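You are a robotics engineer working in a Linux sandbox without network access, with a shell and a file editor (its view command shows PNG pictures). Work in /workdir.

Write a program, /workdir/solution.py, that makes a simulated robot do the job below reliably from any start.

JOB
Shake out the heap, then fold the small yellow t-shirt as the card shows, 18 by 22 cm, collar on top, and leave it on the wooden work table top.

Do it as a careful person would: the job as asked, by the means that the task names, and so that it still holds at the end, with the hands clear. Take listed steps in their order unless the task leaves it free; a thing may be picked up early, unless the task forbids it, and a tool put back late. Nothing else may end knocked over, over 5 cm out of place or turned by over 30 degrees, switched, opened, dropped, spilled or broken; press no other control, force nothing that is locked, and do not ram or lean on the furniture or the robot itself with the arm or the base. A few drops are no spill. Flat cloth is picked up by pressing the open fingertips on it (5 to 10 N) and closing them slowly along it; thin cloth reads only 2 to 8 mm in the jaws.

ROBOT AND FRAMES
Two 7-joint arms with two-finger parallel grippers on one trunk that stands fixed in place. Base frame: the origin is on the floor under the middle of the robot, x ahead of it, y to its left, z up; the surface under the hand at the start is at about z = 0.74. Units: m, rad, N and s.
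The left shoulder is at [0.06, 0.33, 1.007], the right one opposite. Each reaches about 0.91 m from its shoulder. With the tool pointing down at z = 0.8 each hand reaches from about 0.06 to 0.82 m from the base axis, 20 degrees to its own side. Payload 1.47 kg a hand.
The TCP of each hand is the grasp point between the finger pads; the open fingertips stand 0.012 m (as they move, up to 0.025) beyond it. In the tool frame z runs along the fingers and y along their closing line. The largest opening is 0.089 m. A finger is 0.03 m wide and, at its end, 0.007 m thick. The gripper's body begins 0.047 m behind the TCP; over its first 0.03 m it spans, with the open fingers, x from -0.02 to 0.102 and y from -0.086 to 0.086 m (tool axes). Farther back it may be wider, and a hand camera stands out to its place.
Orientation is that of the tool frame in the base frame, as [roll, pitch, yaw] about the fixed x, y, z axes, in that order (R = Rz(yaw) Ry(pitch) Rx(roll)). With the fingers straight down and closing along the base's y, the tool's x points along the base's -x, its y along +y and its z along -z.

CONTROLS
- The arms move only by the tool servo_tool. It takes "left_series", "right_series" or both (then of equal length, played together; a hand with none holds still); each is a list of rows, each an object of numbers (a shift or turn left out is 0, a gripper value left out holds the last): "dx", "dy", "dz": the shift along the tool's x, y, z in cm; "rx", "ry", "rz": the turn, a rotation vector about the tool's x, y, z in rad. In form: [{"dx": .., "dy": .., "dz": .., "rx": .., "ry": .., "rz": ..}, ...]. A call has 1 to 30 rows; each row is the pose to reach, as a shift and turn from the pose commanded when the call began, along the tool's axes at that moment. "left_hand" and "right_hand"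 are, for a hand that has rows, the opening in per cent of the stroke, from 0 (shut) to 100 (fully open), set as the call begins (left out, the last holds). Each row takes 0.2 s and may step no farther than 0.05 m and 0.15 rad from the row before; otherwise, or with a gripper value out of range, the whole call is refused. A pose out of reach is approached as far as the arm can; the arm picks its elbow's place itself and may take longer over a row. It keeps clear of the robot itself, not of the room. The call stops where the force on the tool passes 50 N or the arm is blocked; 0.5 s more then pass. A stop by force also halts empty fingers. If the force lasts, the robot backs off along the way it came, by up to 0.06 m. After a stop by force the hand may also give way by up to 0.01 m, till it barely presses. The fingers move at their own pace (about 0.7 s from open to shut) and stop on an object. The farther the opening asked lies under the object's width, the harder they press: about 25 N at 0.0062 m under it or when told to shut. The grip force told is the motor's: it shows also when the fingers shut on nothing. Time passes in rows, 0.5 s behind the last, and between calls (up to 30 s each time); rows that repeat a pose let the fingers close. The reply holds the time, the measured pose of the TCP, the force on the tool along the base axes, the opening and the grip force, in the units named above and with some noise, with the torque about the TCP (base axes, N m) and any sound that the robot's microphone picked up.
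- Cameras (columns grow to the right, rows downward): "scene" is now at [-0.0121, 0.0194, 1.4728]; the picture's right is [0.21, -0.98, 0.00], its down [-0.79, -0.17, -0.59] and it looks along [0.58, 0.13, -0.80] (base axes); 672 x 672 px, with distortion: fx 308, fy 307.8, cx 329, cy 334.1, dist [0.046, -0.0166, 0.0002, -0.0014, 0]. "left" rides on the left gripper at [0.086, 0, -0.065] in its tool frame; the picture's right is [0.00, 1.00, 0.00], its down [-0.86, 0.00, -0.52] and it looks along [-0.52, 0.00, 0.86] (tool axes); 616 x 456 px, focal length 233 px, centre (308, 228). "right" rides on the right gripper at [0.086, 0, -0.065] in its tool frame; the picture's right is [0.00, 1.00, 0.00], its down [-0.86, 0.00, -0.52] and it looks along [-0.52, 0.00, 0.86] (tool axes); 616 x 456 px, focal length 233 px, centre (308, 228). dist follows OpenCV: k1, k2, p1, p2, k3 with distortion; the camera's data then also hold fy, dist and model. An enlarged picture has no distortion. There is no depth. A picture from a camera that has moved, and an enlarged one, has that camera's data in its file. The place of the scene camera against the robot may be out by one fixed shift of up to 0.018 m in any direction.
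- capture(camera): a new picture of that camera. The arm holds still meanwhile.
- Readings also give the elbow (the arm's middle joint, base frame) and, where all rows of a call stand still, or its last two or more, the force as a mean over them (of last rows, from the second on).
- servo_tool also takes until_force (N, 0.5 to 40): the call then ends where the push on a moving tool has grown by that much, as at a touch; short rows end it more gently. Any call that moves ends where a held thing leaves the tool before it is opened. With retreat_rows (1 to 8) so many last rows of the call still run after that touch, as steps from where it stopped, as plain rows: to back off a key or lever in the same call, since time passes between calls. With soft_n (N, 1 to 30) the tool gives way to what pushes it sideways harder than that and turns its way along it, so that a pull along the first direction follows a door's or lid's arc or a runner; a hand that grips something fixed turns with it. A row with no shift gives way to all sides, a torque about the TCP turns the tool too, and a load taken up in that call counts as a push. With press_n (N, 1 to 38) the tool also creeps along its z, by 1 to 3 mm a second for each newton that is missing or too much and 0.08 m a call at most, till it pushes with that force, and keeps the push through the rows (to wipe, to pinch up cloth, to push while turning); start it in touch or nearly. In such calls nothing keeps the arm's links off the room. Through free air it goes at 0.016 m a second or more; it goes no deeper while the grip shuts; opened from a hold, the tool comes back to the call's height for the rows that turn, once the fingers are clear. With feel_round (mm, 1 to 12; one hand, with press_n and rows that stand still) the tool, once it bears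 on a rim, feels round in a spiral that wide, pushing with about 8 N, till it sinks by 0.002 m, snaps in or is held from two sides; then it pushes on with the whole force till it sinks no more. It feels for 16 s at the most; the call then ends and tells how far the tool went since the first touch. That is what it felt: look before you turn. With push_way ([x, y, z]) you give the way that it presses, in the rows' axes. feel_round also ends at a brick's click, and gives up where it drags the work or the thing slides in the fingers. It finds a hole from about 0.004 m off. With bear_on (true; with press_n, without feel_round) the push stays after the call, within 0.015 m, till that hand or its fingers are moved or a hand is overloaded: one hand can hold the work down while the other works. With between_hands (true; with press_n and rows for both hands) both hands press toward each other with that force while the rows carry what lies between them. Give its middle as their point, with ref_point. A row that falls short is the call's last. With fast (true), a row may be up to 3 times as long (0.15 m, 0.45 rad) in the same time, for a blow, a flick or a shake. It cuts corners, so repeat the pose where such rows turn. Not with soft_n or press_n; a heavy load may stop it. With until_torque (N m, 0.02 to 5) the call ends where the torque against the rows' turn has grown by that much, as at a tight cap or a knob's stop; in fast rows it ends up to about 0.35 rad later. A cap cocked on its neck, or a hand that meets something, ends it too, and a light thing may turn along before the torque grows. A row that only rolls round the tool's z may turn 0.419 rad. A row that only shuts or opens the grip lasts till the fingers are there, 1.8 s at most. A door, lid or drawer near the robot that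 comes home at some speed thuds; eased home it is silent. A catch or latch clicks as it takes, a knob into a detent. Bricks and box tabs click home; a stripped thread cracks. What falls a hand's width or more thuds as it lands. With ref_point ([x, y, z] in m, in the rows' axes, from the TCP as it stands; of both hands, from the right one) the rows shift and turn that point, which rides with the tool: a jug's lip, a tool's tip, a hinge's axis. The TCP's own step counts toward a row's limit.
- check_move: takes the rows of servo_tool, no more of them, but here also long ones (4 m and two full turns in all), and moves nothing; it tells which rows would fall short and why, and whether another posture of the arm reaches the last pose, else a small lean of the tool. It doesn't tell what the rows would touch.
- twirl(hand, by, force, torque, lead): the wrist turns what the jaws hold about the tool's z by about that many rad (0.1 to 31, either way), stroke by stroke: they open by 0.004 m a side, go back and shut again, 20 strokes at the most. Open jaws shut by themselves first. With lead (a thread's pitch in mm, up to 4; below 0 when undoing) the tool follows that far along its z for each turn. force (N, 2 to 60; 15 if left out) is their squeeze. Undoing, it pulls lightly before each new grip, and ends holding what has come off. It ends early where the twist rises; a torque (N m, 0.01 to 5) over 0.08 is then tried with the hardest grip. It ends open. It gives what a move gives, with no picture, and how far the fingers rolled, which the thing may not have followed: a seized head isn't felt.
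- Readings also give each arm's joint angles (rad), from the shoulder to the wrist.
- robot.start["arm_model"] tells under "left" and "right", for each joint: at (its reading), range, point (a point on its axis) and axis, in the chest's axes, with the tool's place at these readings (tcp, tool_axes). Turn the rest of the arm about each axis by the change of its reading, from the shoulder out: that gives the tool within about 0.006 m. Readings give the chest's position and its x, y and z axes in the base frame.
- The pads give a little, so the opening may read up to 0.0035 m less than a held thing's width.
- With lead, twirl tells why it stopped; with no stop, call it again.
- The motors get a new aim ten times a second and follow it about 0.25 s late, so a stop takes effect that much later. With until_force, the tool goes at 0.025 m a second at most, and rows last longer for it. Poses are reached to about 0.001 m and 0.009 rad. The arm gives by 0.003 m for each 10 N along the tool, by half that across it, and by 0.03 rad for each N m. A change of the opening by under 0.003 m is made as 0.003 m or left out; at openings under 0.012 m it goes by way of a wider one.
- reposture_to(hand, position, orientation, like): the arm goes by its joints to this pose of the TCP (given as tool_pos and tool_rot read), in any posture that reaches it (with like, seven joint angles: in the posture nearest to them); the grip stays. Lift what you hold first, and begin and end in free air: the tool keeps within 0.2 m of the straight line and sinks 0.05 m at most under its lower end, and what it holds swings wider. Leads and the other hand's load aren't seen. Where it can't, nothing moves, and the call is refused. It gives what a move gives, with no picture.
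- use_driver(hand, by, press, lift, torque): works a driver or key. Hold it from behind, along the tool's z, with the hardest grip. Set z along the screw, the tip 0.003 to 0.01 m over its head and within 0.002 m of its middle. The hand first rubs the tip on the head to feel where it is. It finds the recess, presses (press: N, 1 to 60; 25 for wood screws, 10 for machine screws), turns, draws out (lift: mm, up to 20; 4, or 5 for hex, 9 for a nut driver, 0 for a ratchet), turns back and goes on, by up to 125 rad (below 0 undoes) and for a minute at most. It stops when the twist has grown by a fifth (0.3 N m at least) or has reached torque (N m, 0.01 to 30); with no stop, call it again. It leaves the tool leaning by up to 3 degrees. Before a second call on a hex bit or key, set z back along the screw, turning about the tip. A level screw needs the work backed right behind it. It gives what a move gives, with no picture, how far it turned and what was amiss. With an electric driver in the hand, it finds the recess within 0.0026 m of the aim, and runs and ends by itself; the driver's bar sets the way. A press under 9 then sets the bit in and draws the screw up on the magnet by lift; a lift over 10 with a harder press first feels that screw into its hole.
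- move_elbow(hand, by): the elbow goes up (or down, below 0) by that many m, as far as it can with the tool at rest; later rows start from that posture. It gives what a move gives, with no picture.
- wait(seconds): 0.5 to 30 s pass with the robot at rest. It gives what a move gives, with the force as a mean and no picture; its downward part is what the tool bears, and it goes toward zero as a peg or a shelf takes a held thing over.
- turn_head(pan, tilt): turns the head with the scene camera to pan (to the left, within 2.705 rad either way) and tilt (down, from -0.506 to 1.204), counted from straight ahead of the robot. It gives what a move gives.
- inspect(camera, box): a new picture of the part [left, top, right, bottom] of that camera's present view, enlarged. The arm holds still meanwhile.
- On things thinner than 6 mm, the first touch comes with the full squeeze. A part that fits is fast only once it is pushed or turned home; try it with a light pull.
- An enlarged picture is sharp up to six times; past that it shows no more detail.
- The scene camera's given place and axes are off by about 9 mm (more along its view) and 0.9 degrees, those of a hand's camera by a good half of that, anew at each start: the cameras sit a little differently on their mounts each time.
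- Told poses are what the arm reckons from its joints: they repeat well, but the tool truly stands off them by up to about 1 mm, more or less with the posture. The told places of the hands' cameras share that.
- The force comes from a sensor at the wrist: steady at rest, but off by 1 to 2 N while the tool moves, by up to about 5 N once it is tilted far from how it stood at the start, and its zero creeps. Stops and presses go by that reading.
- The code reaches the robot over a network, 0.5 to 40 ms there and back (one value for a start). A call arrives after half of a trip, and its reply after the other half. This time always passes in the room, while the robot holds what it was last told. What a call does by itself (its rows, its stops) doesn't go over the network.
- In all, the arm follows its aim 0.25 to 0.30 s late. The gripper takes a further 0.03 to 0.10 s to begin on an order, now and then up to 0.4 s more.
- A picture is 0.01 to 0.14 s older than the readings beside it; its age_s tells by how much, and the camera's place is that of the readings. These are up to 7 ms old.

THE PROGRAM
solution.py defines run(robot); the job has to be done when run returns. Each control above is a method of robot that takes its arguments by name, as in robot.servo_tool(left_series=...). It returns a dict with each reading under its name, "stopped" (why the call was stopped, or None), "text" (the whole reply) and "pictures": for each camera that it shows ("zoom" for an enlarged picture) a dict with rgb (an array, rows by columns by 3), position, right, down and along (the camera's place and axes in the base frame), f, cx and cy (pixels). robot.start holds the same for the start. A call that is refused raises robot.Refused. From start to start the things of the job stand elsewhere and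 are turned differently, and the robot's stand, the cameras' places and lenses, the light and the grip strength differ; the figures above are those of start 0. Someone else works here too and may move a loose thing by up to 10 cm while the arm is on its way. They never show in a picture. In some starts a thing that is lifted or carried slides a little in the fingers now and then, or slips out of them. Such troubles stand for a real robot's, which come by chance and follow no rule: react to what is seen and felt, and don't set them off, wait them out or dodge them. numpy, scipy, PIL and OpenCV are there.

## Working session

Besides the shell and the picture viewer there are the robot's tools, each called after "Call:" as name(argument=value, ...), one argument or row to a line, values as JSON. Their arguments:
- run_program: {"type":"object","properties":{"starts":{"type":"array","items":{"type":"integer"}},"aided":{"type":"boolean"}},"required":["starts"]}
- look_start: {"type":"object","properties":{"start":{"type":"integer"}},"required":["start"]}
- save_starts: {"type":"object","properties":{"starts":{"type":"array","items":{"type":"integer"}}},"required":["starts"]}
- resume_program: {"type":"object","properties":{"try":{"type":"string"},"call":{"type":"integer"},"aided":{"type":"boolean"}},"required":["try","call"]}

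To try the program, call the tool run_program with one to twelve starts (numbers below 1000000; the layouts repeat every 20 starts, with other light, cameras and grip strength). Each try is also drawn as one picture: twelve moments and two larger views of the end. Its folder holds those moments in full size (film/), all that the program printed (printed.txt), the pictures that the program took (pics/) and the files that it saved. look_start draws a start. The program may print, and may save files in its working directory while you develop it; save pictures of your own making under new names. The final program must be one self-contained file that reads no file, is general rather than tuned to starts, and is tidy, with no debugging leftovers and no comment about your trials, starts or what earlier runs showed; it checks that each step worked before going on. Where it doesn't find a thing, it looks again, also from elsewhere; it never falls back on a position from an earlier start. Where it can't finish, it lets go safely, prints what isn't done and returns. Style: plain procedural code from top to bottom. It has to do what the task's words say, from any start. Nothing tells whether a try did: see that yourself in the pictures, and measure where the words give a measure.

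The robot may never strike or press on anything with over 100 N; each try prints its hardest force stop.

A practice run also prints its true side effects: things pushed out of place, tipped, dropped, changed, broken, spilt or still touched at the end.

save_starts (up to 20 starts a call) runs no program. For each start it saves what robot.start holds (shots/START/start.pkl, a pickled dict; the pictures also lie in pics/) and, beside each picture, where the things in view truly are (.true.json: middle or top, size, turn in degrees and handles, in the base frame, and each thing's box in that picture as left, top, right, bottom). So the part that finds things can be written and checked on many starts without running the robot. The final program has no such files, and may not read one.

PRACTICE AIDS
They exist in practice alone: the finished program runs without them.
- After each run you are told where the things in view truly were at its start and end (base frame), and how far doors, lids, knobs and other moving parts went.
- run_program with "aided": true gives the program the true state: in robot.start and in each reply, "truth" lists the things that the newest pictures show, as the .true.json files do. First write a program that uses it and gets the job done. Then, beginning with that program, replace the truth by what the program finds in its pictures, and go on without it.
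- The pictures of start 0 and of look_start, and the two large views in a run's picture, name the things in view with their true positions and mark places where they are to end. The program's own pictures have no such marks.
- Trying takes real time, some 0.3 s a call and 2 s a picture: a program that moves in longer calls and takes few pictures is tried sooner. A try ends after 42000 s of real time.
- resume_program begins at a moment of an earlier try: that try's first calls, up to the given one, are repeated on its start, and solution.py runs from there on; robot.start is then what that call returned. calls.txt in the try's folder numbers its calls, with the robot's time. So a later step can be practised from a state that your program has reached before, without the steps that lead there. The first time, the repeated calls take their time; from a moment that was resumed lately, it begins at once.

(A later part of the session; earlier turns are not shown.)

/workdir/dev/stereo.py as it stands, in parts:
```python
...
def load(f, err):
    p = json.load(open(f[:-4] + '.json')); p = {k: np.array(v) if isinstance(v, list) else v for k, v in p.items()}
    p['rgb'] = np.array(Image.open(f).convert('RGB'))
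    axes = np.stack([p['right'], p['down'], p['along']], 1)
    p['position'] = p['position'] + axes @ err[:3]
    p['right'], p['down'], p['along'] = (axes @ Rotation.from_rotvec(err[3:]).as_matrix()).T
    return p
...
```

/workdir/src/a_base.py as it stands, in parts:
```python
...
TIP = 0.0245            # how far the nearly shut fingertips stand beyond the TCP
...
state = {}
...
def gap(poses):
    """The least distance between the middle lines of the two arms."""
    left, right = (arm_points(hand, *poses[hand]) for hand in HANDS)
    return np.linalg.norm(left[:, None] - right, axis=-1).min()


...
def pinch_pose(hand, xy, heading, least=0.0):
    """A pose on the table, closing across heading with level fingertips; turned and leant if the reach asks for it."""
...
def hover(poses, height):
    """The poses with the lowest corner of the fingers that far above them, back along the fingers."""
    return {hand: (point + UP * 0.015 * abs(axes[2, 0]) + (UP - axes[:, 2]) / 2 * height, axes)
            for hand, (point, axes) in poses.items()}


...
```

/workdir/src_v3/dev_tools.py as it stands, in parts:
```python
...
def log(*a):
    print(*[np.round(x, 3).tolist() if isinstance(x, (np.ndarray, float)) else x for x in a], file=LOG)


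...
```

View /workdir/tmp/a.png

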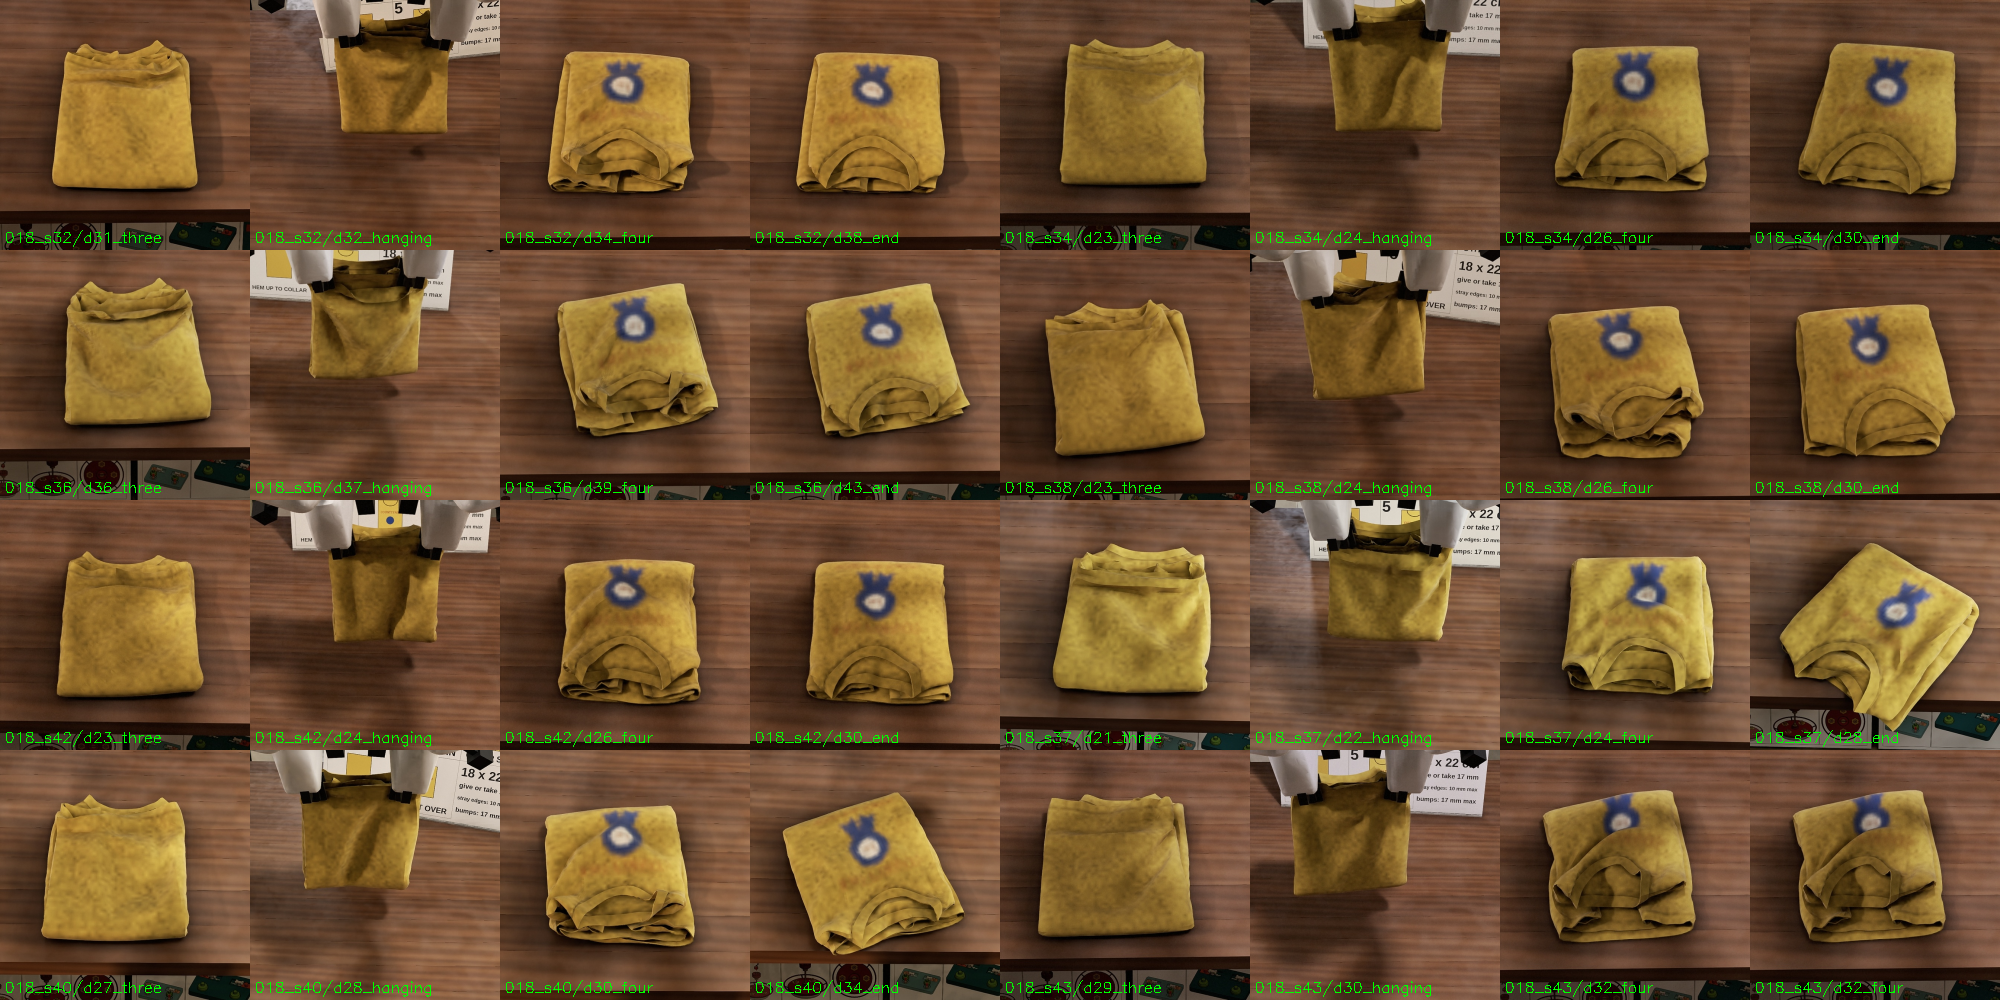

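```bash
cd /workdir; cp -r src src_v4; cat > tmp/t11.py <<'E'
import sys,glob,re,os,numpy as np
src=''.join(open('/workdir/src/'+f).read() for f in ('a_base.py','b_see.py','c_spread.py'))
from multiprocessing import Pool
def one(d):
    g={}; exec(src,g); g['log']=lambda *a:None; g['state'].update(table=0.741,edge=0.404)
    if not os.path.exists(d+'/log.txt'): return []
    L=open(d+'/log.txt').read()
    out=[]
    ms=sorted(glob.glob(d+'/m*_shoulders.npz'))
    faces=sorted(glob.glob(d+'/d*_face.jpg')); bl=[float(x) for x in re.findall(r'face: blue ([0-9.]+)',L)]
    fn={int(os.path.basename(f)[1:3]):b for f,b in zip(faces,bl)}
    for m in ms:
        n=int(os.path.basename(m)[1:3]); z=np.load(m)
        sh=dict(mask=z['mask'],outline=z['outline'],print=z['ink'],area=z['mask'].sum()*4e-6)
        fit,share=g['fit_pattern'](sh)
        pts=[g['free_place'](sh,fit,'shoulder',s) for s in (1,-1)]
        P=g['edge_poses'](sh,fit,'shoulder',0)
        if P is None or n+2 not in fn: continue
        first=np.linalg.norm(P['left'][0][:2]-pts[0])<np.linalg.norm(P['left'][0][:2]-pts[1])
        sp=g['shows_print'](sh)
        ros=np.array([0.443-0.15,0])
        b=float(g['beyond'](fit,ros)); pos=g['placed'](fit,ros)
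        e=g['rim'](g['PATTERN']); cloth=np.vstack([g['MIDDLE']+(e-g['MIDDLE'])*s for s in np.linspace(0.05,1,20)])
        fl=cloth[g['beyond'](fit,cloth)>0]
        cov=np.linalg.norm(g['folded'](fit,fl)-pos,axis=1).min() if len(fl) else 9
        pred=first==sp
        out.append('%s %d share %.2f first %d print %.4f beyond %.3f cover %.3f pred %d actual %d %s'%(d[-11:],n,share,first,len(sh['print'])*4e-6,b,cov,pred,fn[n+2]>0.008,'' if pred==(fn[n+2]>0.008) else 'WRONG'))
    return out
with Pool(4) as p:
    for o in p.map(one,sorted(glob.glob('/workdir/runs/01[78]_*'))):
        for l in o: print(l)
E
python3 tmp/t11.py; nproc
```

```text
017_start20 7 share 0.96 first 0 print 0.0000 beyond -0.274 cover 0.254 pred 1 actual 1 
017_start20 12 share 0.93 first 1 print 0.0000 beyond -0.138 cover 0.117 pred 0 actual 0 
017_start20 17 share 0.95 first 0 print 0.0014 beyond -0.194 cover 0.168 pred 0 actual 0 
017_start21 6 share 0.93 first 0 print 0.0014 beyond -0.239 cover 0.165 pred 0 actual 0 
017_start21 11 share 0.95 first 0 print 0.0013 beyond -0.191 cover 0.163 pred 0 actual 0 
017_start21 14 share 0.96 first 1 print 0.0000 beyond -0.343 cover 9.000 pred 0 actual 0 
017_start22 6 share 0.96 first 0 print 0.0016 beyond -0.181 cover 0.144 pred 0 actual 0 
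017_start22 9 share 0.96 first 1 print 0.0000 beyond -0.264 cover 0.235 pred 0 actual 0 
017_start23 8 share 0.94 first 0 print 0.0000 beyond -0.111 cover 0.005 pred 1 actual 1 
017_start24 4 share 0.95 first 0 print 0.0018 beyond -0.113 cover 0.002 pred 0 actual 0 
017_start24 9 share 0.94 first 0 print 0.0016 beyond -0.158 cover 0.084 pred 0 actual 0 
017_start24 12 share 0.96 first 1 print 0.0000 beyond -0.170 cover 0.109 pred 0 actual 0 
017_start25 15 share 0.95 first 0 print 0.0004 beyond -0.102 cover 0.004 pred 0 actual 0 
017_start26 8 share 0.97 first 0 print 0.0000 beyond -0.106 cover 0.003 pred 1 actual 1 
017_start26 13 share 0.96 first 1 print 0.0000 beyond -0.173 cover 9.000 pred 0 actual 0 
017_start26 18 share 0.96 first 0 print 0.0011 beyond -0.195 cover 0.173 pred 0 actual 0 
017_start27 10 share 0.95 first 0 print 0.0000 beyond -0.153 cover 0.074 pred 1 actual 1 
017_start27 15 share 0.94 first 1 print 0.0000 beyond -0.150 cover 0.080 pred 0 actual 0 
017_start28 9 share 0.93 first 0 print 0.0000 beyond -0.190 cover 0.065 pred 1 actual 1 
017_start28 14 share 0.93 first 1 print 0.0000 beyond -0.344 cover 9.000 pred 0 actual 0 
017_start29 6 share 0.94 first 0 print 0.0020 beyond -0.159 cover 0.089 pred 0 actual 0 
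017_start29 9 share 0.95 first 1 print 0.0000 beyond -0.174 cover 0.139 pred 0 actual 0 
017_start29 14 share 0.95 first 0 print 0.0020 beyond -0.176 cover 0.125 pred 0 actual 0 
017_start29 17 share 0.94 first 1 print 0.0000 beyond -0.242 cover 0.190 pred 0 actual 0 
017_start30 9 share 0.93 first 0 print 0.0000 beyond -0.109 cover 0.004 pred 1 actual 1 
017_start30 14 share 0.95 first 1 print 0.0000 beyond -0.141 cover 0.127 pred 0 actual 0 
017_start30 19 share 0.93 first 0 print 0.0011 beyond -0.162 cover 0.095 pred 0 actual 0 
017_start31 10 share 0.97 first 0 print 0.0001 beyond -0.104 cover 0.004 pred 1 actual 0 WRONG
017_start31 13 share 0.95 first 1 print 0.0000 beyond -0.278 cover 0.262 pred 0 actual 0 
018_start32 4 share 0.95 first 0 print 0.0012 beyond -0.113 cover 0.005 pred 0 actual 0 
018_start32 7 share 0.93 first 1 print 0.0000 beyond -0.108 cover 0.066 pred 0 actual 0 
018_start32 10 share 0.93 first 1 print 0.0000 beyond -0.273 cover 0.252 pred 0 actual 0 
018_start32 15 share 0.95 first 0 print 0.0012 beyond -0.160 cover 0.087 pred 0 actual 0 
018_start33 6 share 0.94 first 0 print 0.0000 beyond -0.270 cover 0.246 pred 1 actual 1 
018_start33 11 share 0.94 first 1 print 0.0000 beyond -0.277 cover 0.259 pred 0 actual 0 
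018_start33 14 share 0.91 first 1 print 0.0000 beyond -0.160 cover 0.092 pred 0 actual 0 
018_start33 19 share 0.93 first 0 print 0.0021 beyond -0.151 cover 0.069 pred 0 actual 0 
018_start34 8 share 0.96 first 0 print 0.0000 beyond -0.219 cover 0.129 pred 1 actual 1 
018_start36 6 share 0.95 first 0 print 0.0014 beyond -0.166 cover 0.112 pred 0 actual 0 
018_start36 9 share 0.94 first 1 print 0.0000 beyond -0.275 cover 0.257 pred 0 actual 0 
018_start36 12 share 0.92 first 1 print 0.0000 beyond -0.183 cover 0.134 pred 0 actual 0 
018_start36 17 share 0.93 first 0 print 0.0013 beyond -0.172 cover 0.123 pred 0 actual 0 
018_start37 6 share 0.93 first 0 print 0.0000 beyond -0.252 cover 0.209 pred 1 actual 1 
018_start38 8 share 0.93 first 0 print 0.0000 beyond -0.271 cover 0.249 pred 1 actual 1 
018_start40 9 share 0.94 first 0 print 0.0013 beyond -0.186 cover 0.157 pred 0 actual 0 
018_start40 14 share 0.95 first 0 print 0.0012 beyond -0.188 cover 0.148 pred 0 actual 0 
018_start41 6 share 0.94 first 0 print 0.0014 beyond -0.166 cover 0.108 pred 0 actual 0 
018_start41 11 share 0.93 first 0 print 0.0013 beyond -0.154 cover 0.086 pred 0 actual 0 
018_start41 14 share 0.94 first 1 print 0.0000 beyond -0.147 cover 0.064 pred 0 actual 0 
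018_start42 10 share 0.95 first 0 print 0.0012 beyond -0.179 cover 0.135 pred 0 actual 0 
018_start43 6 share 0.94 first 0 print 0.0000 beyond -0.274 cover 0.254 pred 1 actual 1 
018_start43 11 share 0.95 first 1 print 0.0000 beyond -0.346 cover 9.000 pred 0 actual 0 
018_start43 14 share 0.93 first 1 print 0.0000 beyond -0.176 cover 0.132 pred 0 actual 0 
2
```

```bash
cd /workdir; cat dev/kin.py; sed -n 1,80p dev/fake.py; grep -n "GAP\|MISS \|stopped\|blocked\|REPOSTURE" runs/018_start{32,36,41,43}/log.txt | cut -c1-200 | head -60
```

```text
import pickle, numpy as np
from scipy.spatial.transform import Rotation as Rot
ST=pickle.load(open('/workdir/shots/0/start.pkl','rb')); AM=ST['arm_model']; CH=np.array([0,0,1.007])
def fk(h,q):
    m=AM[h]; R=np.eye(3); t=np.zeros(3); pts=[]; axs=[]
    for i in range(7):
        a=np.array(m['axis'][i]); p=np.array(m['point'][i])
        pts.append(R@p+t+CH); axs.append(R@a)
        Q=Rot.from_rotvec(a*(q[i]-m['at'][i])).as_matrix()
        t=t+R@(p-Q@p); R=R@Q
    return R@np.array(m['tcp'])+t+CH, R@np.array(m['tool_axes']).T, np.array(pts), np.array(axs)
def ik(h,q,p,R,it=30):
    q=np.array(q,float); lo,hi=np.array(AM[h]['range']).T
    for _ in range(it):
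        P,Q,pts,axs=fk(h,q)
        e=np.r_[p-P,0.3*Rot.from_matrix(R@Q.T).as_rotvec()]
        if np.linalg.norm(e)<2e-4: break
        J=np.vstack([np.cross(axs,P-pts).T,0.3*axs.T])
        Ji=J.T@np.linalg.inv(J@J.T+1e-4*np.eye(6)); bias=np.zeros(7); bias[4]=-0.2*q[4]; bias[2]=-0.25*q[2]
        q=np.clip(q+np.clip(Ji@e+(np.eye(7)-Ji@J)@bias*(_<6),-.2,.2),lo+.06,hi-.06)
    return q,np.linalg.norm(e)
"""A stand-in robot: checks the rows' limits and reach, and replays stored pictures."""
import sys, runpy, os, pickle, numpy as np
sys.path.insert(0,'/workdir/dev')
from scipy.spatial.transform import Rotation as Rot
import kin
class Refused(Exception): pass
class Fake:
    Refused=Refused
    def __init__(s,n=0,scene=None):
        s.start=pickle.load(open(f'/workdir/shots/{n}/start.pkl','rb')); s.r=dict(s.start); s.scene=scene
        s.q={h:np.array(s.start[h+'_joint angles']) for h in ('left','right')}; s.t=0; s.calls=0
    def pose(s,h): return np.array(s.r[h+'_tool_pos']),Rot.from_euler('xyz',s.r[h+'_tool_rot']).as_matrix()
    def set(s,h,p,R,tag=''):
        s.q[h],e=kin.ik(h,s.q[h],p,R)
        if e>0.003: print('  UNREACHED',s.calls,h,np.round(p,3),round(e,3),np.round(s.q[h],2))
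        s.r[h+'_tool_pos']=list(map(float,p)); s.r[h+'_tool_rot']=list(Rot.from_matrix(R).as_euler('xyz')); s.r[h+'_joint angles']=list(s.q[h])
    def out(s):
        s.calls+=1; s.r['time']=round(s.t,1); s.r['stopped']=None
        if s.scene: s.r['truth']=s.scene.truth()
        return dict(s.r)
    def servo_tool(s,**a):
        n=0; k=3 if a.get('fast') else 1
        for h in ('left','right'):
            rows=a.get(h+'_series')
            if not rows: continue
            assert 1<=len(rows)<=30; n=len(rows)
            p0,R0=s.pose(h); d0=np.zeros(3); Q0=Rot.identity()
            for r in rows:
                d=np.array([r.get(x,0) for x in ('dx','dy','dz')])/100; Q=Rot.from_rotvec([r.get(x,0) for x in ('rx','ry','rz')])
                assert np.linalg.norm(d-d0)<=0.05*k+1e-9,(d,d0); assert (Q0.inv()*Q).magnitude()<=0.15*k+1e-9
                d0,Q0=d,Q; s.set(h,p0+R0@d,R0@Q.as_matrix())
            if h+'_hand' in a: s.r[h+'_grip_width']=max(getattr(s,"thick",0.004),a[h+'_hand']*0.00089)
            if 'press_n' in a or 'until_force' in a:
                p,R=s.pose(h); low=p[2]+0.0245*R[2,2]-0.015*abs(R[2,0])
                s.set(h,p+R[:,2]*(low-0.74)/-R[2,2],R); s.r[h+'_wrist_force']=[0,0,6.]
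            else: s.r[h+'_wrist_force']=[0,0,0.]
        s.t+=0.2*n+0.5
        if s.scene: s.scene.moved(s,a)
        return s.out()
    def reposture_to(s,hand,position,orientation,like=None):
        s.q[hand]=np.array(like); s.set(hand,np.array(position),Rot.from_euler('xyz',orientation).as_matrix()); return s.out()
    def turn_head(s,**a): return s.out()
    def wait(s,seconds): s.t+=seconds; return s.out()
    def cam(s,c):
        if c=='scene': return dict(s.start['pictures']['scene'])
        p,R=s.pose(c)
        pic=dict(position=p+R@[0.086,0,-0.065],right=R@[0,1,0],down=R@[-0.857,0,-0.515],along=R@[-0.515,0,0.857],f=233.,cx=308.,cy=228.)
        pic['rgb']=s.scene.render(pic); return pic
    def capture(s,camera): return {'pictures':{camera:s.cam(camera)}}
    def inspect(s,camera,box): return {'pictures':{'zoom':s.cam(camera)}}
class Polys:
    def __init__(s,polys): s.polys=polys; s.i=0; s.shut=False
    def moved(s,r,a):
        shut=any(r.r[h+"_grip_width"]<0.007 for h in ('left','right'))
        if s.shut and not shut: s.i=min(s.i+1,len(s.polys)-1)
        s.shut=shut
    def truth(s): return [dict(name='shirt',own_corners=[[.44,.15,.74],[.44,-.15,.74],[.8,.24,.74],[.8,-.24,.74]],neck=[.87,0,.74],lies_open=1,top_z=.75)]
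    def render(s,pic):
        import cv2, vis
        im=np.zeros((456,616,3),np.uint8); im[:]=(130,85,60)
        P=np.array(s.polys[s.i]); uv=vis.project(pic,np.c_[P,np.full(len(P),0.743)])
        return cv2.fillPoly(im,[np.round(uv).astype(np.int32)],(190,160,60))
runs/018_start32/log.txt:17:      servo 14 rows 2.3 s 8 real stopped in row 9 (right hand): the force on the tool changed by as much as was asked; the commanded pose now lies on the row's line, as far
runs/018_start32/log.txt:139:      servo 4 rows 1.8 s 24 real  MISS 0.006 
runs/018_start32/log.txt:148:      servo 9 rows 3.1 s 116 real   GAP 0.128
runs/018_start32/log.txt:154:      servo 6 rows 1.7 s 47 real   GAP 0.149
runs/018_start32/log.txt:160:      servo 25 rows 6.6 s 203 real   GAP 0.149
runs/018_start32/log.txt:185:      servo 9 rows 3.1 s 85 real   GAP 0.139
runs/018_start32/log.txt:283:REPOSTURE left [1.049, 0.157, -0.768, 1.548, 0.014, 1.171, 0.3]
runs/018_start32/log.txt:297:      servo 5 rows 2.7 s 11 real  MISS 0.057 GAP 0.099
runs/018_start32/log.txt:298:      servo 5 rows 1.9 s 9 real  MISS 0.123 GAP 0.105
runs/018_start32/log.txt:299:      servo 4 rows 1.3 s 6 real   GAP 0.132
runs/018_start32/log.txt:303:      servo 3 rows 1.6 s 7 real   GAP 0.132
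runs/018_start32/log.txt:308:      servo 7 rows 2.1 s 11 real   GAP 0.132
runs/018_start32/log.txt:324:      servo 5 rows 2.5 s 10 real  MISS 0.017 GAP 0.102
runs/018_start32/log.txt:325:      servo 4 rows 2.1 s 33 real   GAP 0.108
runs/018_start32/log.txt:326:      servo 4 rows 1.3 s 33 real   GAP 0.113
runs/018_start32/log.txt:330:      servo 3 rows 2.4 s 78 real   GAP 0.114
runs/018_start32/log.txt:334:      servo 4 rows 2.1 s 82 real  MISS 0.006 GAP 0.146
runs/018_start32/log.txt:335:      servo 5 rows 1.7 s 60 real   GAP 0.148
runs/018_start32/log.txt:339:      servo 7 rows 3.3 s 59 real   GAP 0.147
runs/018_start32/log.txt:345:REPOSTURE left [-0.798, 0.475, 1.511, 1.524, -0.691, 1.335, 0.721]
runs/018_start32/log.txt:358:      servo 5 rows 1.7 s 6 real   GAP 0.107
runs/018_start32/log.txt:359:      servo 4 rows 2.1 s 29 real   GAP 0.109
runs/018_start32/log.txt:360:      servo 4 rows 1.4 s 30 real   GAP 0.115
runs/018_start32/log.txt:364:      servo 3 rows 1.5 s 52 real   GAP 0.114
runs/018_start32/log.txt:368:      servo 4 rows 2.1 s 67 real   GAP 0.148
runs/018_start32/log.txt:369:      servo 5 rows 2.3 s 72 real   GAP 0.133
runs/018_start32/log.txt:373:      servo 7 rows 3.2 s 70 real   GAP 0.133
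runs/018_start32/log.txt:379:REPOSTURE right [-0.757, 0.384, 1.389, 1.522, -0.576, 1.29, 0.66]
runs/018_start32/log.txt:390:      servo 6 rows 1.8 s 7 real   GAP 0.149
runs/018_start32/log.txt:391:      servo 4 rows 1.4 s 14 real   GAP 0.139
runs/018_start32/log.txt:392:      servo 4 rows 1.3 s 33 real   GAP 0.138
runs/018_start32/log.txt:396:      servo 3 rows 2.2 s 69 real   GAP 0.137
runs/018_start32/log.txt:400:      servo 11 rows 3.5 s 119 real   GAP 0.138
runs/018_start32/log.txt:402:      servo 5 rows 2.4 s 79 real   GAP 0.138
runs/018_start32/log.txt:406:      servo 7 rows 2.7 s 54 real   GAP 0.138
runs/018_start32/log.txt:421:      servo 6 rows 2.2 s 8 real   GAP 0.149
runs/018_start32/log.txt:422:      servo 4 rows 2.1 s 43 real   GAP 0.139
runs/018_start32/log.txt:423:      servo 4 rows 1.4 s 50 real   GAP 0.138
runs/018_start32/log.txt:427:      servo 3 rows 2.1 s 144 real   GAP 0.136
runs/018_start32/log.txt:431:      servo 10 rows 2.6 s 136 real  MISS 0.007 GAP 0.135
runs/018_start32/log.txt:435:      servo 10 rows 2.8 s 117 real   GAP 0.137
runs/018_start32/log.txt:439:      servo 7 rows 1.9 s 61 real   GAP 0.138
runs/018_start32/log.txt:444:REPOSTURE left [1.26, -0.159, -0.777, 1.81, -0.281, 1.161, 0.545]
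runs/018_start32/log.txt:445:REPOSTURE right [1.375, -0.178, -0.869, 1.805, -0.319, 1.176, 0.579]
runs/018_start32/log.txt:455:      servo 6 rows 2.6 s 10 real   GAP 0.138
runs/018_start32/log.txt:456:      servo 15 rows 4.3 s 92 real   GAP 0.138
runs/018_start32/log.txt:457:      servo 14 rows 3.5 s 61 real   GAP 0.138
runs/018_start32/log.txt:461:      servo 16 rows 3.9 s 52 real   GAP 0.138
runs/018_start32/log.txt:465:      servo 30 rows 6.6 s 187 real   GAP 0.138
runs/018_start32/log.txt:466:      servo 19 rows 4.4 s 119 real   GAP 0.138
runs/018_start36/log.txt:17:      servo 14 rows 2.4 s 8 real stopped in row 9 (right hand): the force on the tool changed by as much as was asked; the commanded pose now lies on the row's line, as far
runs/018_start36/log.txt:103:      servo 8 rows 2.3 s 64 real   GAP 0.140
runs/018_start36/log.txt:167:REPOSTURE right [1.311, 0.194, -1.07, 1.578, 0.093, 1.148, 0.246]
runs/018_start36/log.txt:174:      servo 4 rows 1.6 s 5 real  MISS 0.007 
runs/018_start36/log.txt:175:      servo 4 rows 1.5 s 17 real  MISS 0.007 
runs/018_start36/log.txt:184:      servo 9 rows 3.2 s 90 real   GAP 0.144
runs/018_start36/log.txt:213:      servo 4 rows 1.7 s 5 real  MISS 0.007 
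runs/018_start36/log.txt:223:      servo 9 rows 3.1 s 107 real  MISS 0.007 GAP 0.136
runs/018_start36/log.txt:260:      servo 7 rows 2.9 s 68 real   GAP 0.149
runs/018_start36/log.txt:284:REPOSTURE left [1.096, 0.148, -0.812, 1.573, 0.007, 1.148, 0.304]
```

```bash
cd /workdir; sed -n 286,346p runs/018_start32/log.txt | grep -v "     T" | cut -c1-220; echo; tail -32 runs/018_start41/log.txt | grep -v "     T" | cut -c1-220; cat runs/018_start41/printed.txt | head -20
```

```text
        Q [0.407, 0.112, -0.054, 1.564, -0.117, 1.161, 0.384] [0.888, 0.129, -0.578, 1.566, -0.038, 1.155, 0.332]
== ['heap', 'line', 'corners', 'shoulders', 'shoulders', 'shoulders', 'hem', 'shoulders'] 0.943 [0.677, -0.006, 0.031, 1.601, 0.162] 17:30:59
   ready? [-0.001, 0.008, -0.001, 0.021] 0.024 [0.046, 0.049] 0.008 tips 0.195 -0.222
## flat frame [0.454, -0.012] 0.008
   L [0.165, 0.163, 0.161, 0.163, 0.16, 0.16, 0.162, 0.16, 0.162, 0.162, 0.161, 0.161, 0.165, 0.169, 0.175, 0.181, 0.185, 0.19, 0.196, 0.158, 0.102, 0.064]
   R [-0.167, -0.161, -0.161, -0.161, -0.162, -0.162, -0.162, -0.162, -0.162, -0.16, -0.161, -0.161, -0.199, -0.211, -0.223, -0.219, -0.207, -0.2, -0.188, -0.16, -0.11, -0.058]
   near [-0.003, -0.003, -0.003, 0.001, 0.001, 0.002, 0.002, -0.0, 0.0]
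   far [0.421, 0.429, 0.435, 0.423, 0.417, 0.418, 0.426, 0.432, 0.418]
   side left u 0.016 jaws 0.155 width 0.086
   side right u 0.32 jaws 0.21 width 0.086
      servo 5 rows 2.7 s 11 real  MISS 0.057 GAP 0.099
      servo 5 rows 1.9 s 9 real  MISS 0.123 GAP 0.105
      servo 4 rows 1.3 s 6 real   GAP 0.132
  pressed t 211.0 | l [0.488, -0.133, 0.859] F [0.3, 0.0, 0.7] w 0.036 | r [0.776, -0.219, 0.816] F [0.1, 0.2, 0.1] w 0.0355
        Q [0.744, 0.56, 0.138, 1.539, -0.187, 0.979, 0.963] [0.283, 0.972, -0.237, 0.991, 0.206, 1.08, 0.065]
      servo 3 rows 1.6 s 7 real   GAP 0.132
MISSED
  missed t 212.6 | l [0.49, -0.133, 0.851] F [-0.1, 0.0, 0.7] w 0.0 | r [0.777, -0.219, 0.808] F [0.3, 0.0, 0.2] w 0.0
        Q [0.744, 0.574, 0.136, 1.543, -0.188, 0.963, 0.963] [0.281, 0.988, -0.234, 0.988, 0.206, 1.068, 0.065]
      servo 7 rows 2.1 s 11 real   GAP 0.132
  released t 214.7 | l [0.484, -0.133, 0.94] F [0.2, 0.2, 1.3] w 0.0488 | r [0.772, -0.22, 0.897] F [0.4, 0.0, 0.3] w 0.0488
        Q [0.747, 0.487, 0.148, 1.417, -0.164, 1.175, 0.942] [0.271, 0.908, -0.237, 0.871, 0.183, 1.262, 0.08]
      servo 4 rows 2.3 s 9 real   
      servo 1 rows 1.5 s 6 real   
look t 218.5 | l [0.621, 0.15, 1.1] F [0.5, 0.1, 1.0] w 0.0888 | r [0.62, -0.149, 1.101] F [0.0, 0.2, 0.5] w 0.0888
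        Q [0.38, 0.115, -0.026, 1.555, -0.117, 1.168, 0.386] [0.604, 0.115, -0.265, 1.564, -0.091, 1.159, 0.372]
## flat frame [0.453, -0.012] 0.001
   L [0.165, 0.163, 0.161, 0.163, 0.161, 0.161, 0.162, 0.16, 0.16, 0.162, 0.162, 0.162, 0.164, 0.17, 0.176, 0.18, 0.186, 0.192, 0.198, 0.16, 0.104, 0.066]
   R [-0.167, -0.161, -0.161, -0.161, -0.161, -0.161, -0.162, -0.162, -0.162, -0.16, -0.16, -0.16, -0.158, -0.208, -0.222, -0.218, -0.21, -0.2, -0.186, -0.158, -0.106, -0.056]
   near [-0.002, -0.002, -0.002, 0.002, 0.002, 0.002, 0.002, -0.0, 0.0]
   far [0.42, 0.428, 0.436, 0.426, 0.418, 0.418, 0.424, 0.434, 0.42]
   side left u 0.016 jaws 0.148 width 0.086
   side right u 0.32 jaws 0.202 width 0.086
      servo 5 rows 2.5 s 10 real  MISS 0.017 GAP 0.102
      servo 4 rows 2.1 s 33 real   GAP 0.108
      servo 4 rows 1.3 s 33 real   GAP 0.113
  pressed t 224.4 | l [0.472, -0.161, 0.743] F [0.0, 0.4, 4.5] w 0.036 | r [0.778, -0.214, 0.744] F [-1.2, 0.0, 4.8] w 0.0355
        Q [0.773, 0.785, 0.148, 1.513, -0.225, 0.806, 1.025] [0.267, 1.079, -0.188, 1.0, 0.176, 0.958, 0.087]
      servo 3 rows 2.4 s 78 real   GAP 0.114
  closed t 226.8 | l [0.473, -0.16, 0.743] F [0.0, 1.5, 6.7] w 0.0024 | r [0.779, -0.213, 0.745] F [-1.3, 0.5, 6.7] w 0.0029
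        Q [0.773, 0.787, 0.148, 1.513, -0.225, 0.805, 1.023] [0.267, 1.086, -0.188, 0.986, 0.175, 0.962, 0.091]
      servo 4 rows 2.1 s 82 real  MISS 0.006 GAP 0.146
      servo 5 rows 1.7 s 60 real   GAP 0.148
  folded t 230.6 | l [0.473, -0.063, 0.762] F [0.7, 0.0, 0.5] w 0.0024 | r [0.772, -0.007, 0.762] F [-0.2, 0.2, 0.6] w 0.0029
        Q [0.606, 0.485, 0.044, 2.375, -0.372, -0.365, 1.033] [0.67, 1.058, -0.318, 1.168, 0.045, 0.524, 0.532]
      servo 7 rows 3.3 s 59 real   GAP 0.147
  released t 233.9 | l [0.455, -0.002, 0.843] F [0.5, 0.3, 0.9] w 0.0404 | r [0.752, 0.034, 0.846] F [-0.1, 0.3, 0.5] w 0.0396
        Q [-0.278, 0.202, 0.745, 2.512, -0.962, -0.175, 1.415] [0.749, 0.935, -0.344, 1.134, 0.017, 0.695, 0.583]
      servo 3 rows 2.8 s 10 real   
      servo 3 rows 1.3 s 6 real   
REPOSTURE left [-0.798, 0.475, 1.511, 1.524, -0.691, 1.335, 0.721]
      servo 1 rows 0.7 s 3 real   

   ready? [0.011, 0.007, -0.002, 0.014] 0.02 [0.027, 0.031] 0.01 tips 0.212 -0.222
## flat frame [0.433, -0.002] 0.01
   L [0.159, 0.164, 0.158, 0.16, 0.158, 0.158, 0.157, 0.157, 0.157, 0.157, 0.159, 0.156, 0.19, 0.196, 0.204, 0.212, 0.211, 0.213, 0.197, 0.165, 0.111, 0.064]
   R [-0.171, -0.17, -0.17, -0.158, -0.158, -0.158, -0.157, -0.157, -0.157, -0.157, -0.157, -0.158, -0.156, -0.198, -0.208, -0.217, -0.223, -0.221, -0.201, -0.169, -0.115, -0.064]
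   near [-0.001, -0.003, -0.002, -0.0, -0.0, 0.0, 0.0, 0.001, 0.001]
   far [0.423, 0.429, 0.436, 0.428, 0.424, 0.424, 0.428, 0.433, 0.421]
   side left u 0.017 jaws 0.16 width 0.086
   side right u 0.336 jaws 0.218 width 0.086
      servo 5 rows 2.7 s 10 real   GAP 0.107
      servo 4 rows 2.2 s 29 real   GAP 0.110
      servo 4 rows 1.4 s 37 real   GAP 0.119
  pressed t 213.7 | l [0.453, -0.164, 0.743] F [-0.9, 0.4, 6.0] w 0.0355 | r [0.776, -0.216, 0.744] F [-0.3, -1.1, 5.2] w 0.0365
        Q [0.841, 0.754, 0.094, 1.564, -0.18, 0.785, 1.042] [0.183, 1.058, -0.038, 1.03, 0.019, 0.934, 0.143]
      servo 3 rows 1.5 s 54 real   GAP 0.118
  closed t 215.2 | l [0.455, -0.164, 0.743] F [-0.2, 1.5, 6.4] w 0.0026 | r [0.777, -0.215, 0.744] F [-0.6, 0.6, 5.8] w 0.0035
        Q [0.84, 0.754, 0.094, 1.562, -0.18, 0.784, 1.04] [0.182, 1.056, -0.035, 1.033, 0.021, 0.927, 0.141]
      servo 4 rows 2.2 s 74 real  MISS 0.006 
      servo 5 rows 2.4 s 82 real   GAP 0.144
  folded t 219.8 | l [0.453, -0.041, 0.763] F [1.3, -1.9, 1.6] w 0.0026 | r [0.769, 0.022, 0.762] F [0.5, -0.4, 0.8] w 0.0035
        Q [0.597, 0.433, 0.038, 2.48, -0.361, -0.417, 1.012] [0.654, 1.061, -0.236, 1.164, -0.171, 0.473, 0.71]
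      servo 7 rows 2.8 s 55 real   GAP 0.144
  released t 222.6 | l [0.437, 0.02, 0.844] F [1.6, -2.1, 1.5] w 0.0403 | r [0.744, 0.063, 0.846] F [0.6, -1.0, 0.5] w 0.0397
        Q [-0.309, 0.134, 0.696, 2.525, -1.354, -0.23, 1.778] [0.735, 0.925, -0.248, 1.154, -0.176, 0.635, 0.738]
      servo 3 rows 3.2 s 13 real   
      servo 4 rows 1.3 s 5 real   
REPOSTURE left [-0.787, 0.504, 1.525, 1.51, -0.716, 1.361, 0.73]
      servo 9 rows 2.7 s 10 real   
end 229.8 17:32:15
Not done: it found no way there; nothing moved
```

```bash
cd /workdir; cat > tmp/t12.py <<'E'
import sys,numpy as np
sys.path.insert(0,'/workdir/dev'); import kin
exec(open('/workdir/src/a_base.py').read()); state.update(table=0.741,edge=0.404)
def q(h,p):
    Q,e=kin.ik(h,[0.25,-0.1,0,2.0,0,1.2,0.25],p[0]-p[1][:,2]*TIP,p[1],80); return np.round(Q,2)
for tipv in (0.205,0.243):
  for y0 in (0,-0.04):
    print('tip',tipv,'y0',y0)
    for lean,hd in ((0.08,0),(0.2,0),(0.3,0),(0.4,0),(0.5,0),(0.2,-.15),(0.3,-.15),(0.2,-.3),(0.3,-.3)):
        P={'left':pinch_pose('left',np.array([0.455,y0-0.151]),hd,lean),'right':pinch_pose('right',np.array([0.772,y0-tipv]),0,0.08)}
        print('  ',lean,hd,[round(gap(hover(P,z)),3) for z in (0,0.04,0.11)],round(gap(hover(P,0.11)|{'left':hover(P,0.04)['left']}),3),q('left',P['left']),q('right',P['right']))
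E
python3 tmp/t12.py
```

```text
tip 0.205 y0 0
   0.08 0 [np.float64(0.121), np.float64(0.116), np.float64(0.11)] 0.134 [ 0.86  0.73  0.05  1.61 -0.13  0.76  0.99] [ 0.19  1.08 -0.02  1.   -0.01  0.95  0.18]
   0.2 0 [np.float64(0.13), np.float64(0.124), np.float64(0.116)] 0.143 [ 0.93  0.7  -0.02  1.69 -0.24  0.65  1.11] [ 0.19  1.08 -0.02  1.   -0.01  0.95  0.18]
   0.3 0 [np.float64(0.139), np.float64(0.133), np.float64(0.125)] 0.151 [ 0.99  0.68 -0.07  1.75 -0.37  0.57  1.24] [ 0.19  1.08 -0.02  1.   -0.01  0.95  0.18]
   0.4 0 [np.float64(0.152), np.float64(0.144), np.float64(0.131)] 0.162 [ 1.08  0.67 -0.15  1.8  -0.51  0.5   1.4 ] [ 0.19  1.08 -0.02  1.   -0.01  0.95  0.18]
   0.5 0 [np.float64(0.164), np.float64(0.157), np.float64(0.143)] 0.174 [ 1.11  0.67 -0.18  1.83 -0.72  0.47  1.61] [ 0.19  1.08 -0.02  1.   -0.01  0.95  0.18]
   0.2 -0.15 [np.float64(0.136), np.float64(0.131), np.float64(0.124)] 0.149 [ 0.88  0.69  0.04  1.71 -0.28  0.61  0.97] [ 0.19  1.08 -0.02  1.   -0.01  0.95  0.18]
   0.3 -0.15 [np.float64(0.147), np.float64(0.143), np.float64(0.137)] 0.159 [ 0.94  0.67 -0.03  1.78 -0.4   0.51  1.11] [ 0.19  1.08 -0.02  1.   -0.01  0.95  0.18]
   0.2 -0.3 [np.float64(0.141), np.float64(0.137), np.float64(0.132)] 0.154 [ 0.84  0.68  0.07  1.73 -0.29  0.58  0.82] [ 0.19  1.08 -0.02  1.   -0.01  0.95  0.18]
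   0.3 -0.3 [np.float64(0.155), np.float64(0.152), np.float64(0.148)] 0.168 [ 0.88  0.66  0.02  1.81 -0.42  0.46  0.96] [ 0.19  1.08 -0.02  1.   -0.01  0.95  0.18]
tip 0.205 y0 -0.04
   0.08 0 [np.float64(0.11), np.float64(0.103), np.float64(0.094)] 0.123 [ 0.91  0.84  0.04  1.42 -0.13  0.84  1.02] [ 0.14  1.09 -0.03  0.97  0.02  1.01  0.12]
   0.2 0 [np.float64(0.115), np.float64(0.108), np.float64(0.099)] 0.126 [ 0.98  0.8  -0.02  1.51 -0.22  0.73  1.12] [ 0.14  1.09 -0.03  0.97  0.02  1.01  0.12]
   0.3 0 [np.float64(0.126), np.float64(0.117), np.float64(0.103)] 0.135 [ 1.03  0.78 -0.07  1.57 -0.33  0.65  1.24] [ 0.14  1.09 -0.03  0.97  0.02  1.01  0.12]
   0.4 0 [np.float64(0.135), np.float64(0.126), np.float64(0.112)] 0.143 [ 1.11  0.77 -0.15  1.63 -0.44  0.58  1.37] [ 0.14  1.09 -0.03  0.97  0.02  1.01  0.12]
   0.5 0 [np.float64(0.15), np.float64(0.14), np.float64(0.118)] 0.155 [ 1.14  0.76 -0.15  1.67 -0.65  0.55  1.57] [ 0.14  1.09 -0.03  0.97  0.02  1.01  0.12]
   0.2 -0.15 [np.float64(0.12), np.float64(0.114), np.float64(0.107)] 0.132 [ 0.93  0.79  0.02  1.54 -0.25  0.69  0.98] [ 0.14  1.09 -0.03  0.97  0.02  1.01  0.12]
   0.3 -0.15 [np.float64(0.134), np.float64(0.127), np.float64(0.115)] 0.143 [ 0.99  0.76 -0.03  1.62 -0.36  0.59  1.1 ] [ 0.14  1.09 -0.03  0.97  0.02  1.01  0.12]
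   0.2 -0.3 [np.float64(0.126), np.float64(0.12), np.float64(0.114)] 0.137 [ 0.9   0.78  0.06  1.56 -0.26  0.66  0.83] [ 0.14  1.09 -0.03  0.97  0.02  1.01  0.12]
   0.3 -0.3 [np.float64(0.141), np.float64(0.137), np.float64(0.127)] 0.152 [ 0.94  0.75  0.02  1.65 -0.38  0.54  0.96] [ 0.14  1.09 -0.03  0.97  0.02  1.01  0.12]
tip 0.243 y0 0
   0.08 0 [np.float64(0.143), np.float64(0.138), np.float64(0.133)] 0.153 [ 0.86  0.73  0.05  1.61 -0.13  0.76  0.99] [ 0.14  1.09 -0.03  0.97  0.02  1.01  0.12]
   0.2 0 [np.float64(0.148), np.float64(0.143), np.float64(0.136)] 0.157 [ 0.93  0.7  -0.02  1.69 -0.24  0.65  1.11] [ 0.14  1.09 -0.03  0.97  0.02  1.01  0.12]
   0.3 0 [np.float64(0.157), np.float64(0.152), np.float64(0.141)] 0.165 [ 0.99  0.68 -0.07  1.75 -0.37  0.57  1.24] [ 0.14  1.09 -0.03  0.97  0.02  1.01  0.12]
   0.4 0 [np.float64(0.166), np.float64(0.159), np.float64(0.148)] 0.172 [ 1.08  0.67 -0.15  1.8  -0.51  0.5   1.4 ] [ 0.14  1.09 -0.03  0.97  0.02  1.01  0.12]
   0.5 0 [np.float64(0.178), np.float64(0.171), np.float64(0.154)] 0.184 [ 1.11  0.67 -0.18  1.83 -0.72  0.47  1.61] [ 0.14  1.09 -0.03  0.97  0.02  1.01  0.12]
   0.2 -0.15 [np.float64(0.154), np.float64(0.15), np.float64(0.144)] 0.163 [ 0.88  0.69  0.04  1.71 -0.28  0.61  0.97] [ 0.14  1.09 -0.03  0.97  0.02  1.01  0.12]
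   0.3 -0.15 [np.float64(0.165), np.float64(0.162), np.float64(0.154)] 0.174 [ 0.94  0.67 -0.03  1.78 -0.4   0.51  1.11] [ 0.14  1.09 -0.03  0.97  0.02  1.01  0.12]
   0.2 -0.3 [np.float64(0.16), np.float64(0.156), np.float64(0.152)] 0.169 [ 0.84  0.68  0.07  1.73 -0.29  0.58  0.82] [ 0.14  1.09 -0.03  0.97  0.02  1.01  0.12]
   0.3 -0.3 [np.float64(0.174), np.float64(0.171), np.float64(0.166)] 0.183 [ 0.88  0.66  0.02  1.81 -0.42  0.46  0.96] [ 0.14  1.09 -0.03  0.97  0.02  1.01  0.12]
tip 0.243 y0 -0.04
   0.08 0 [np.float64(0.13), np.float64(0.123), np.float64(0.115)] 0.142 [ 0.91  0.84  0.04  1.42 -0.13  0.84  1.02] [ 0.09  1.07 -0.04  1.01  0.03  0.99  0.05]
   0.2 0 [np.float64(0.134), np.float64(0.127), np.float64(0.118)] 0.144 [ 0.98  0.8  -0.02  1.51 -0.22  0.73  1.12] [ 0.09  1.07 -0.04  1.01  0.03  0.99  0.05]
   0.3 0 [np.float64(0.144), np.float64(0.135), np.float64(0.121)] 0.152 [ 1.03  0.78 -0.07  1.57 -0.33  0.65  1.24] [ 0.09  1.07 -0.04  1.01  0.03  0.99  0.05]
   0.4 0 [np.float64(0.152), np.float64(0.143), np.float64(0.128)] 0.159 [ 1.11  0.77 -0.15  1.63 -0.44  0.58  1.37] [ 0.09  1.07 -0.04  1.01  0.03  0.99  0.05]
   0.5 0 [np.float64(0.165), np.float64(0.155), np.float64(0.133)] 0.17 [ 1.14  0.76 -0.15  1.67 -0.65  0.55  1.57] [ 0.09  1.07 -0.04  1.01  0.03  0.99  0.05]
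   0.2 -0.15 [np.float64(0.14), np.float64(0.134), np.float64(0.126)] 0.15 [ 0.93  0.79  0.02  1.54 -0.25  0.69  0.98] [ 0.09  1.07 -0.04  1.01  0.03  0.99  0.05]
   0.3 -0.15 [np.float64(0.152), np.float64(0.145), np.float64(0.133)] 0.161 [ 0.99  0.76 -0.03  1.62 -0.36  0.59  1.1 ] [ 0.09  1.07 -0.04  1.01  0.03  0.99  0.05]
   0.2 -0.3 [np.float64(0.145), np.float64(0.14), np.float64(0.134)] 0.156 [ 0.9   0.78  0.06  1.56 -0.26  0.66  0.83] [ 0.09  1.07 -0.04  1.01  0.03  0.99  0.05]
   0.3 -0.3 [np.float64(0.16), np.float64(0.155), np.float64(0.146)] 0.17 [ 0.94  0.75  0.02  1.65 -0.38  0.54  0.96] [ 0.09  1.07 -0.04  1.01  0.03  0.99  0.05]
```

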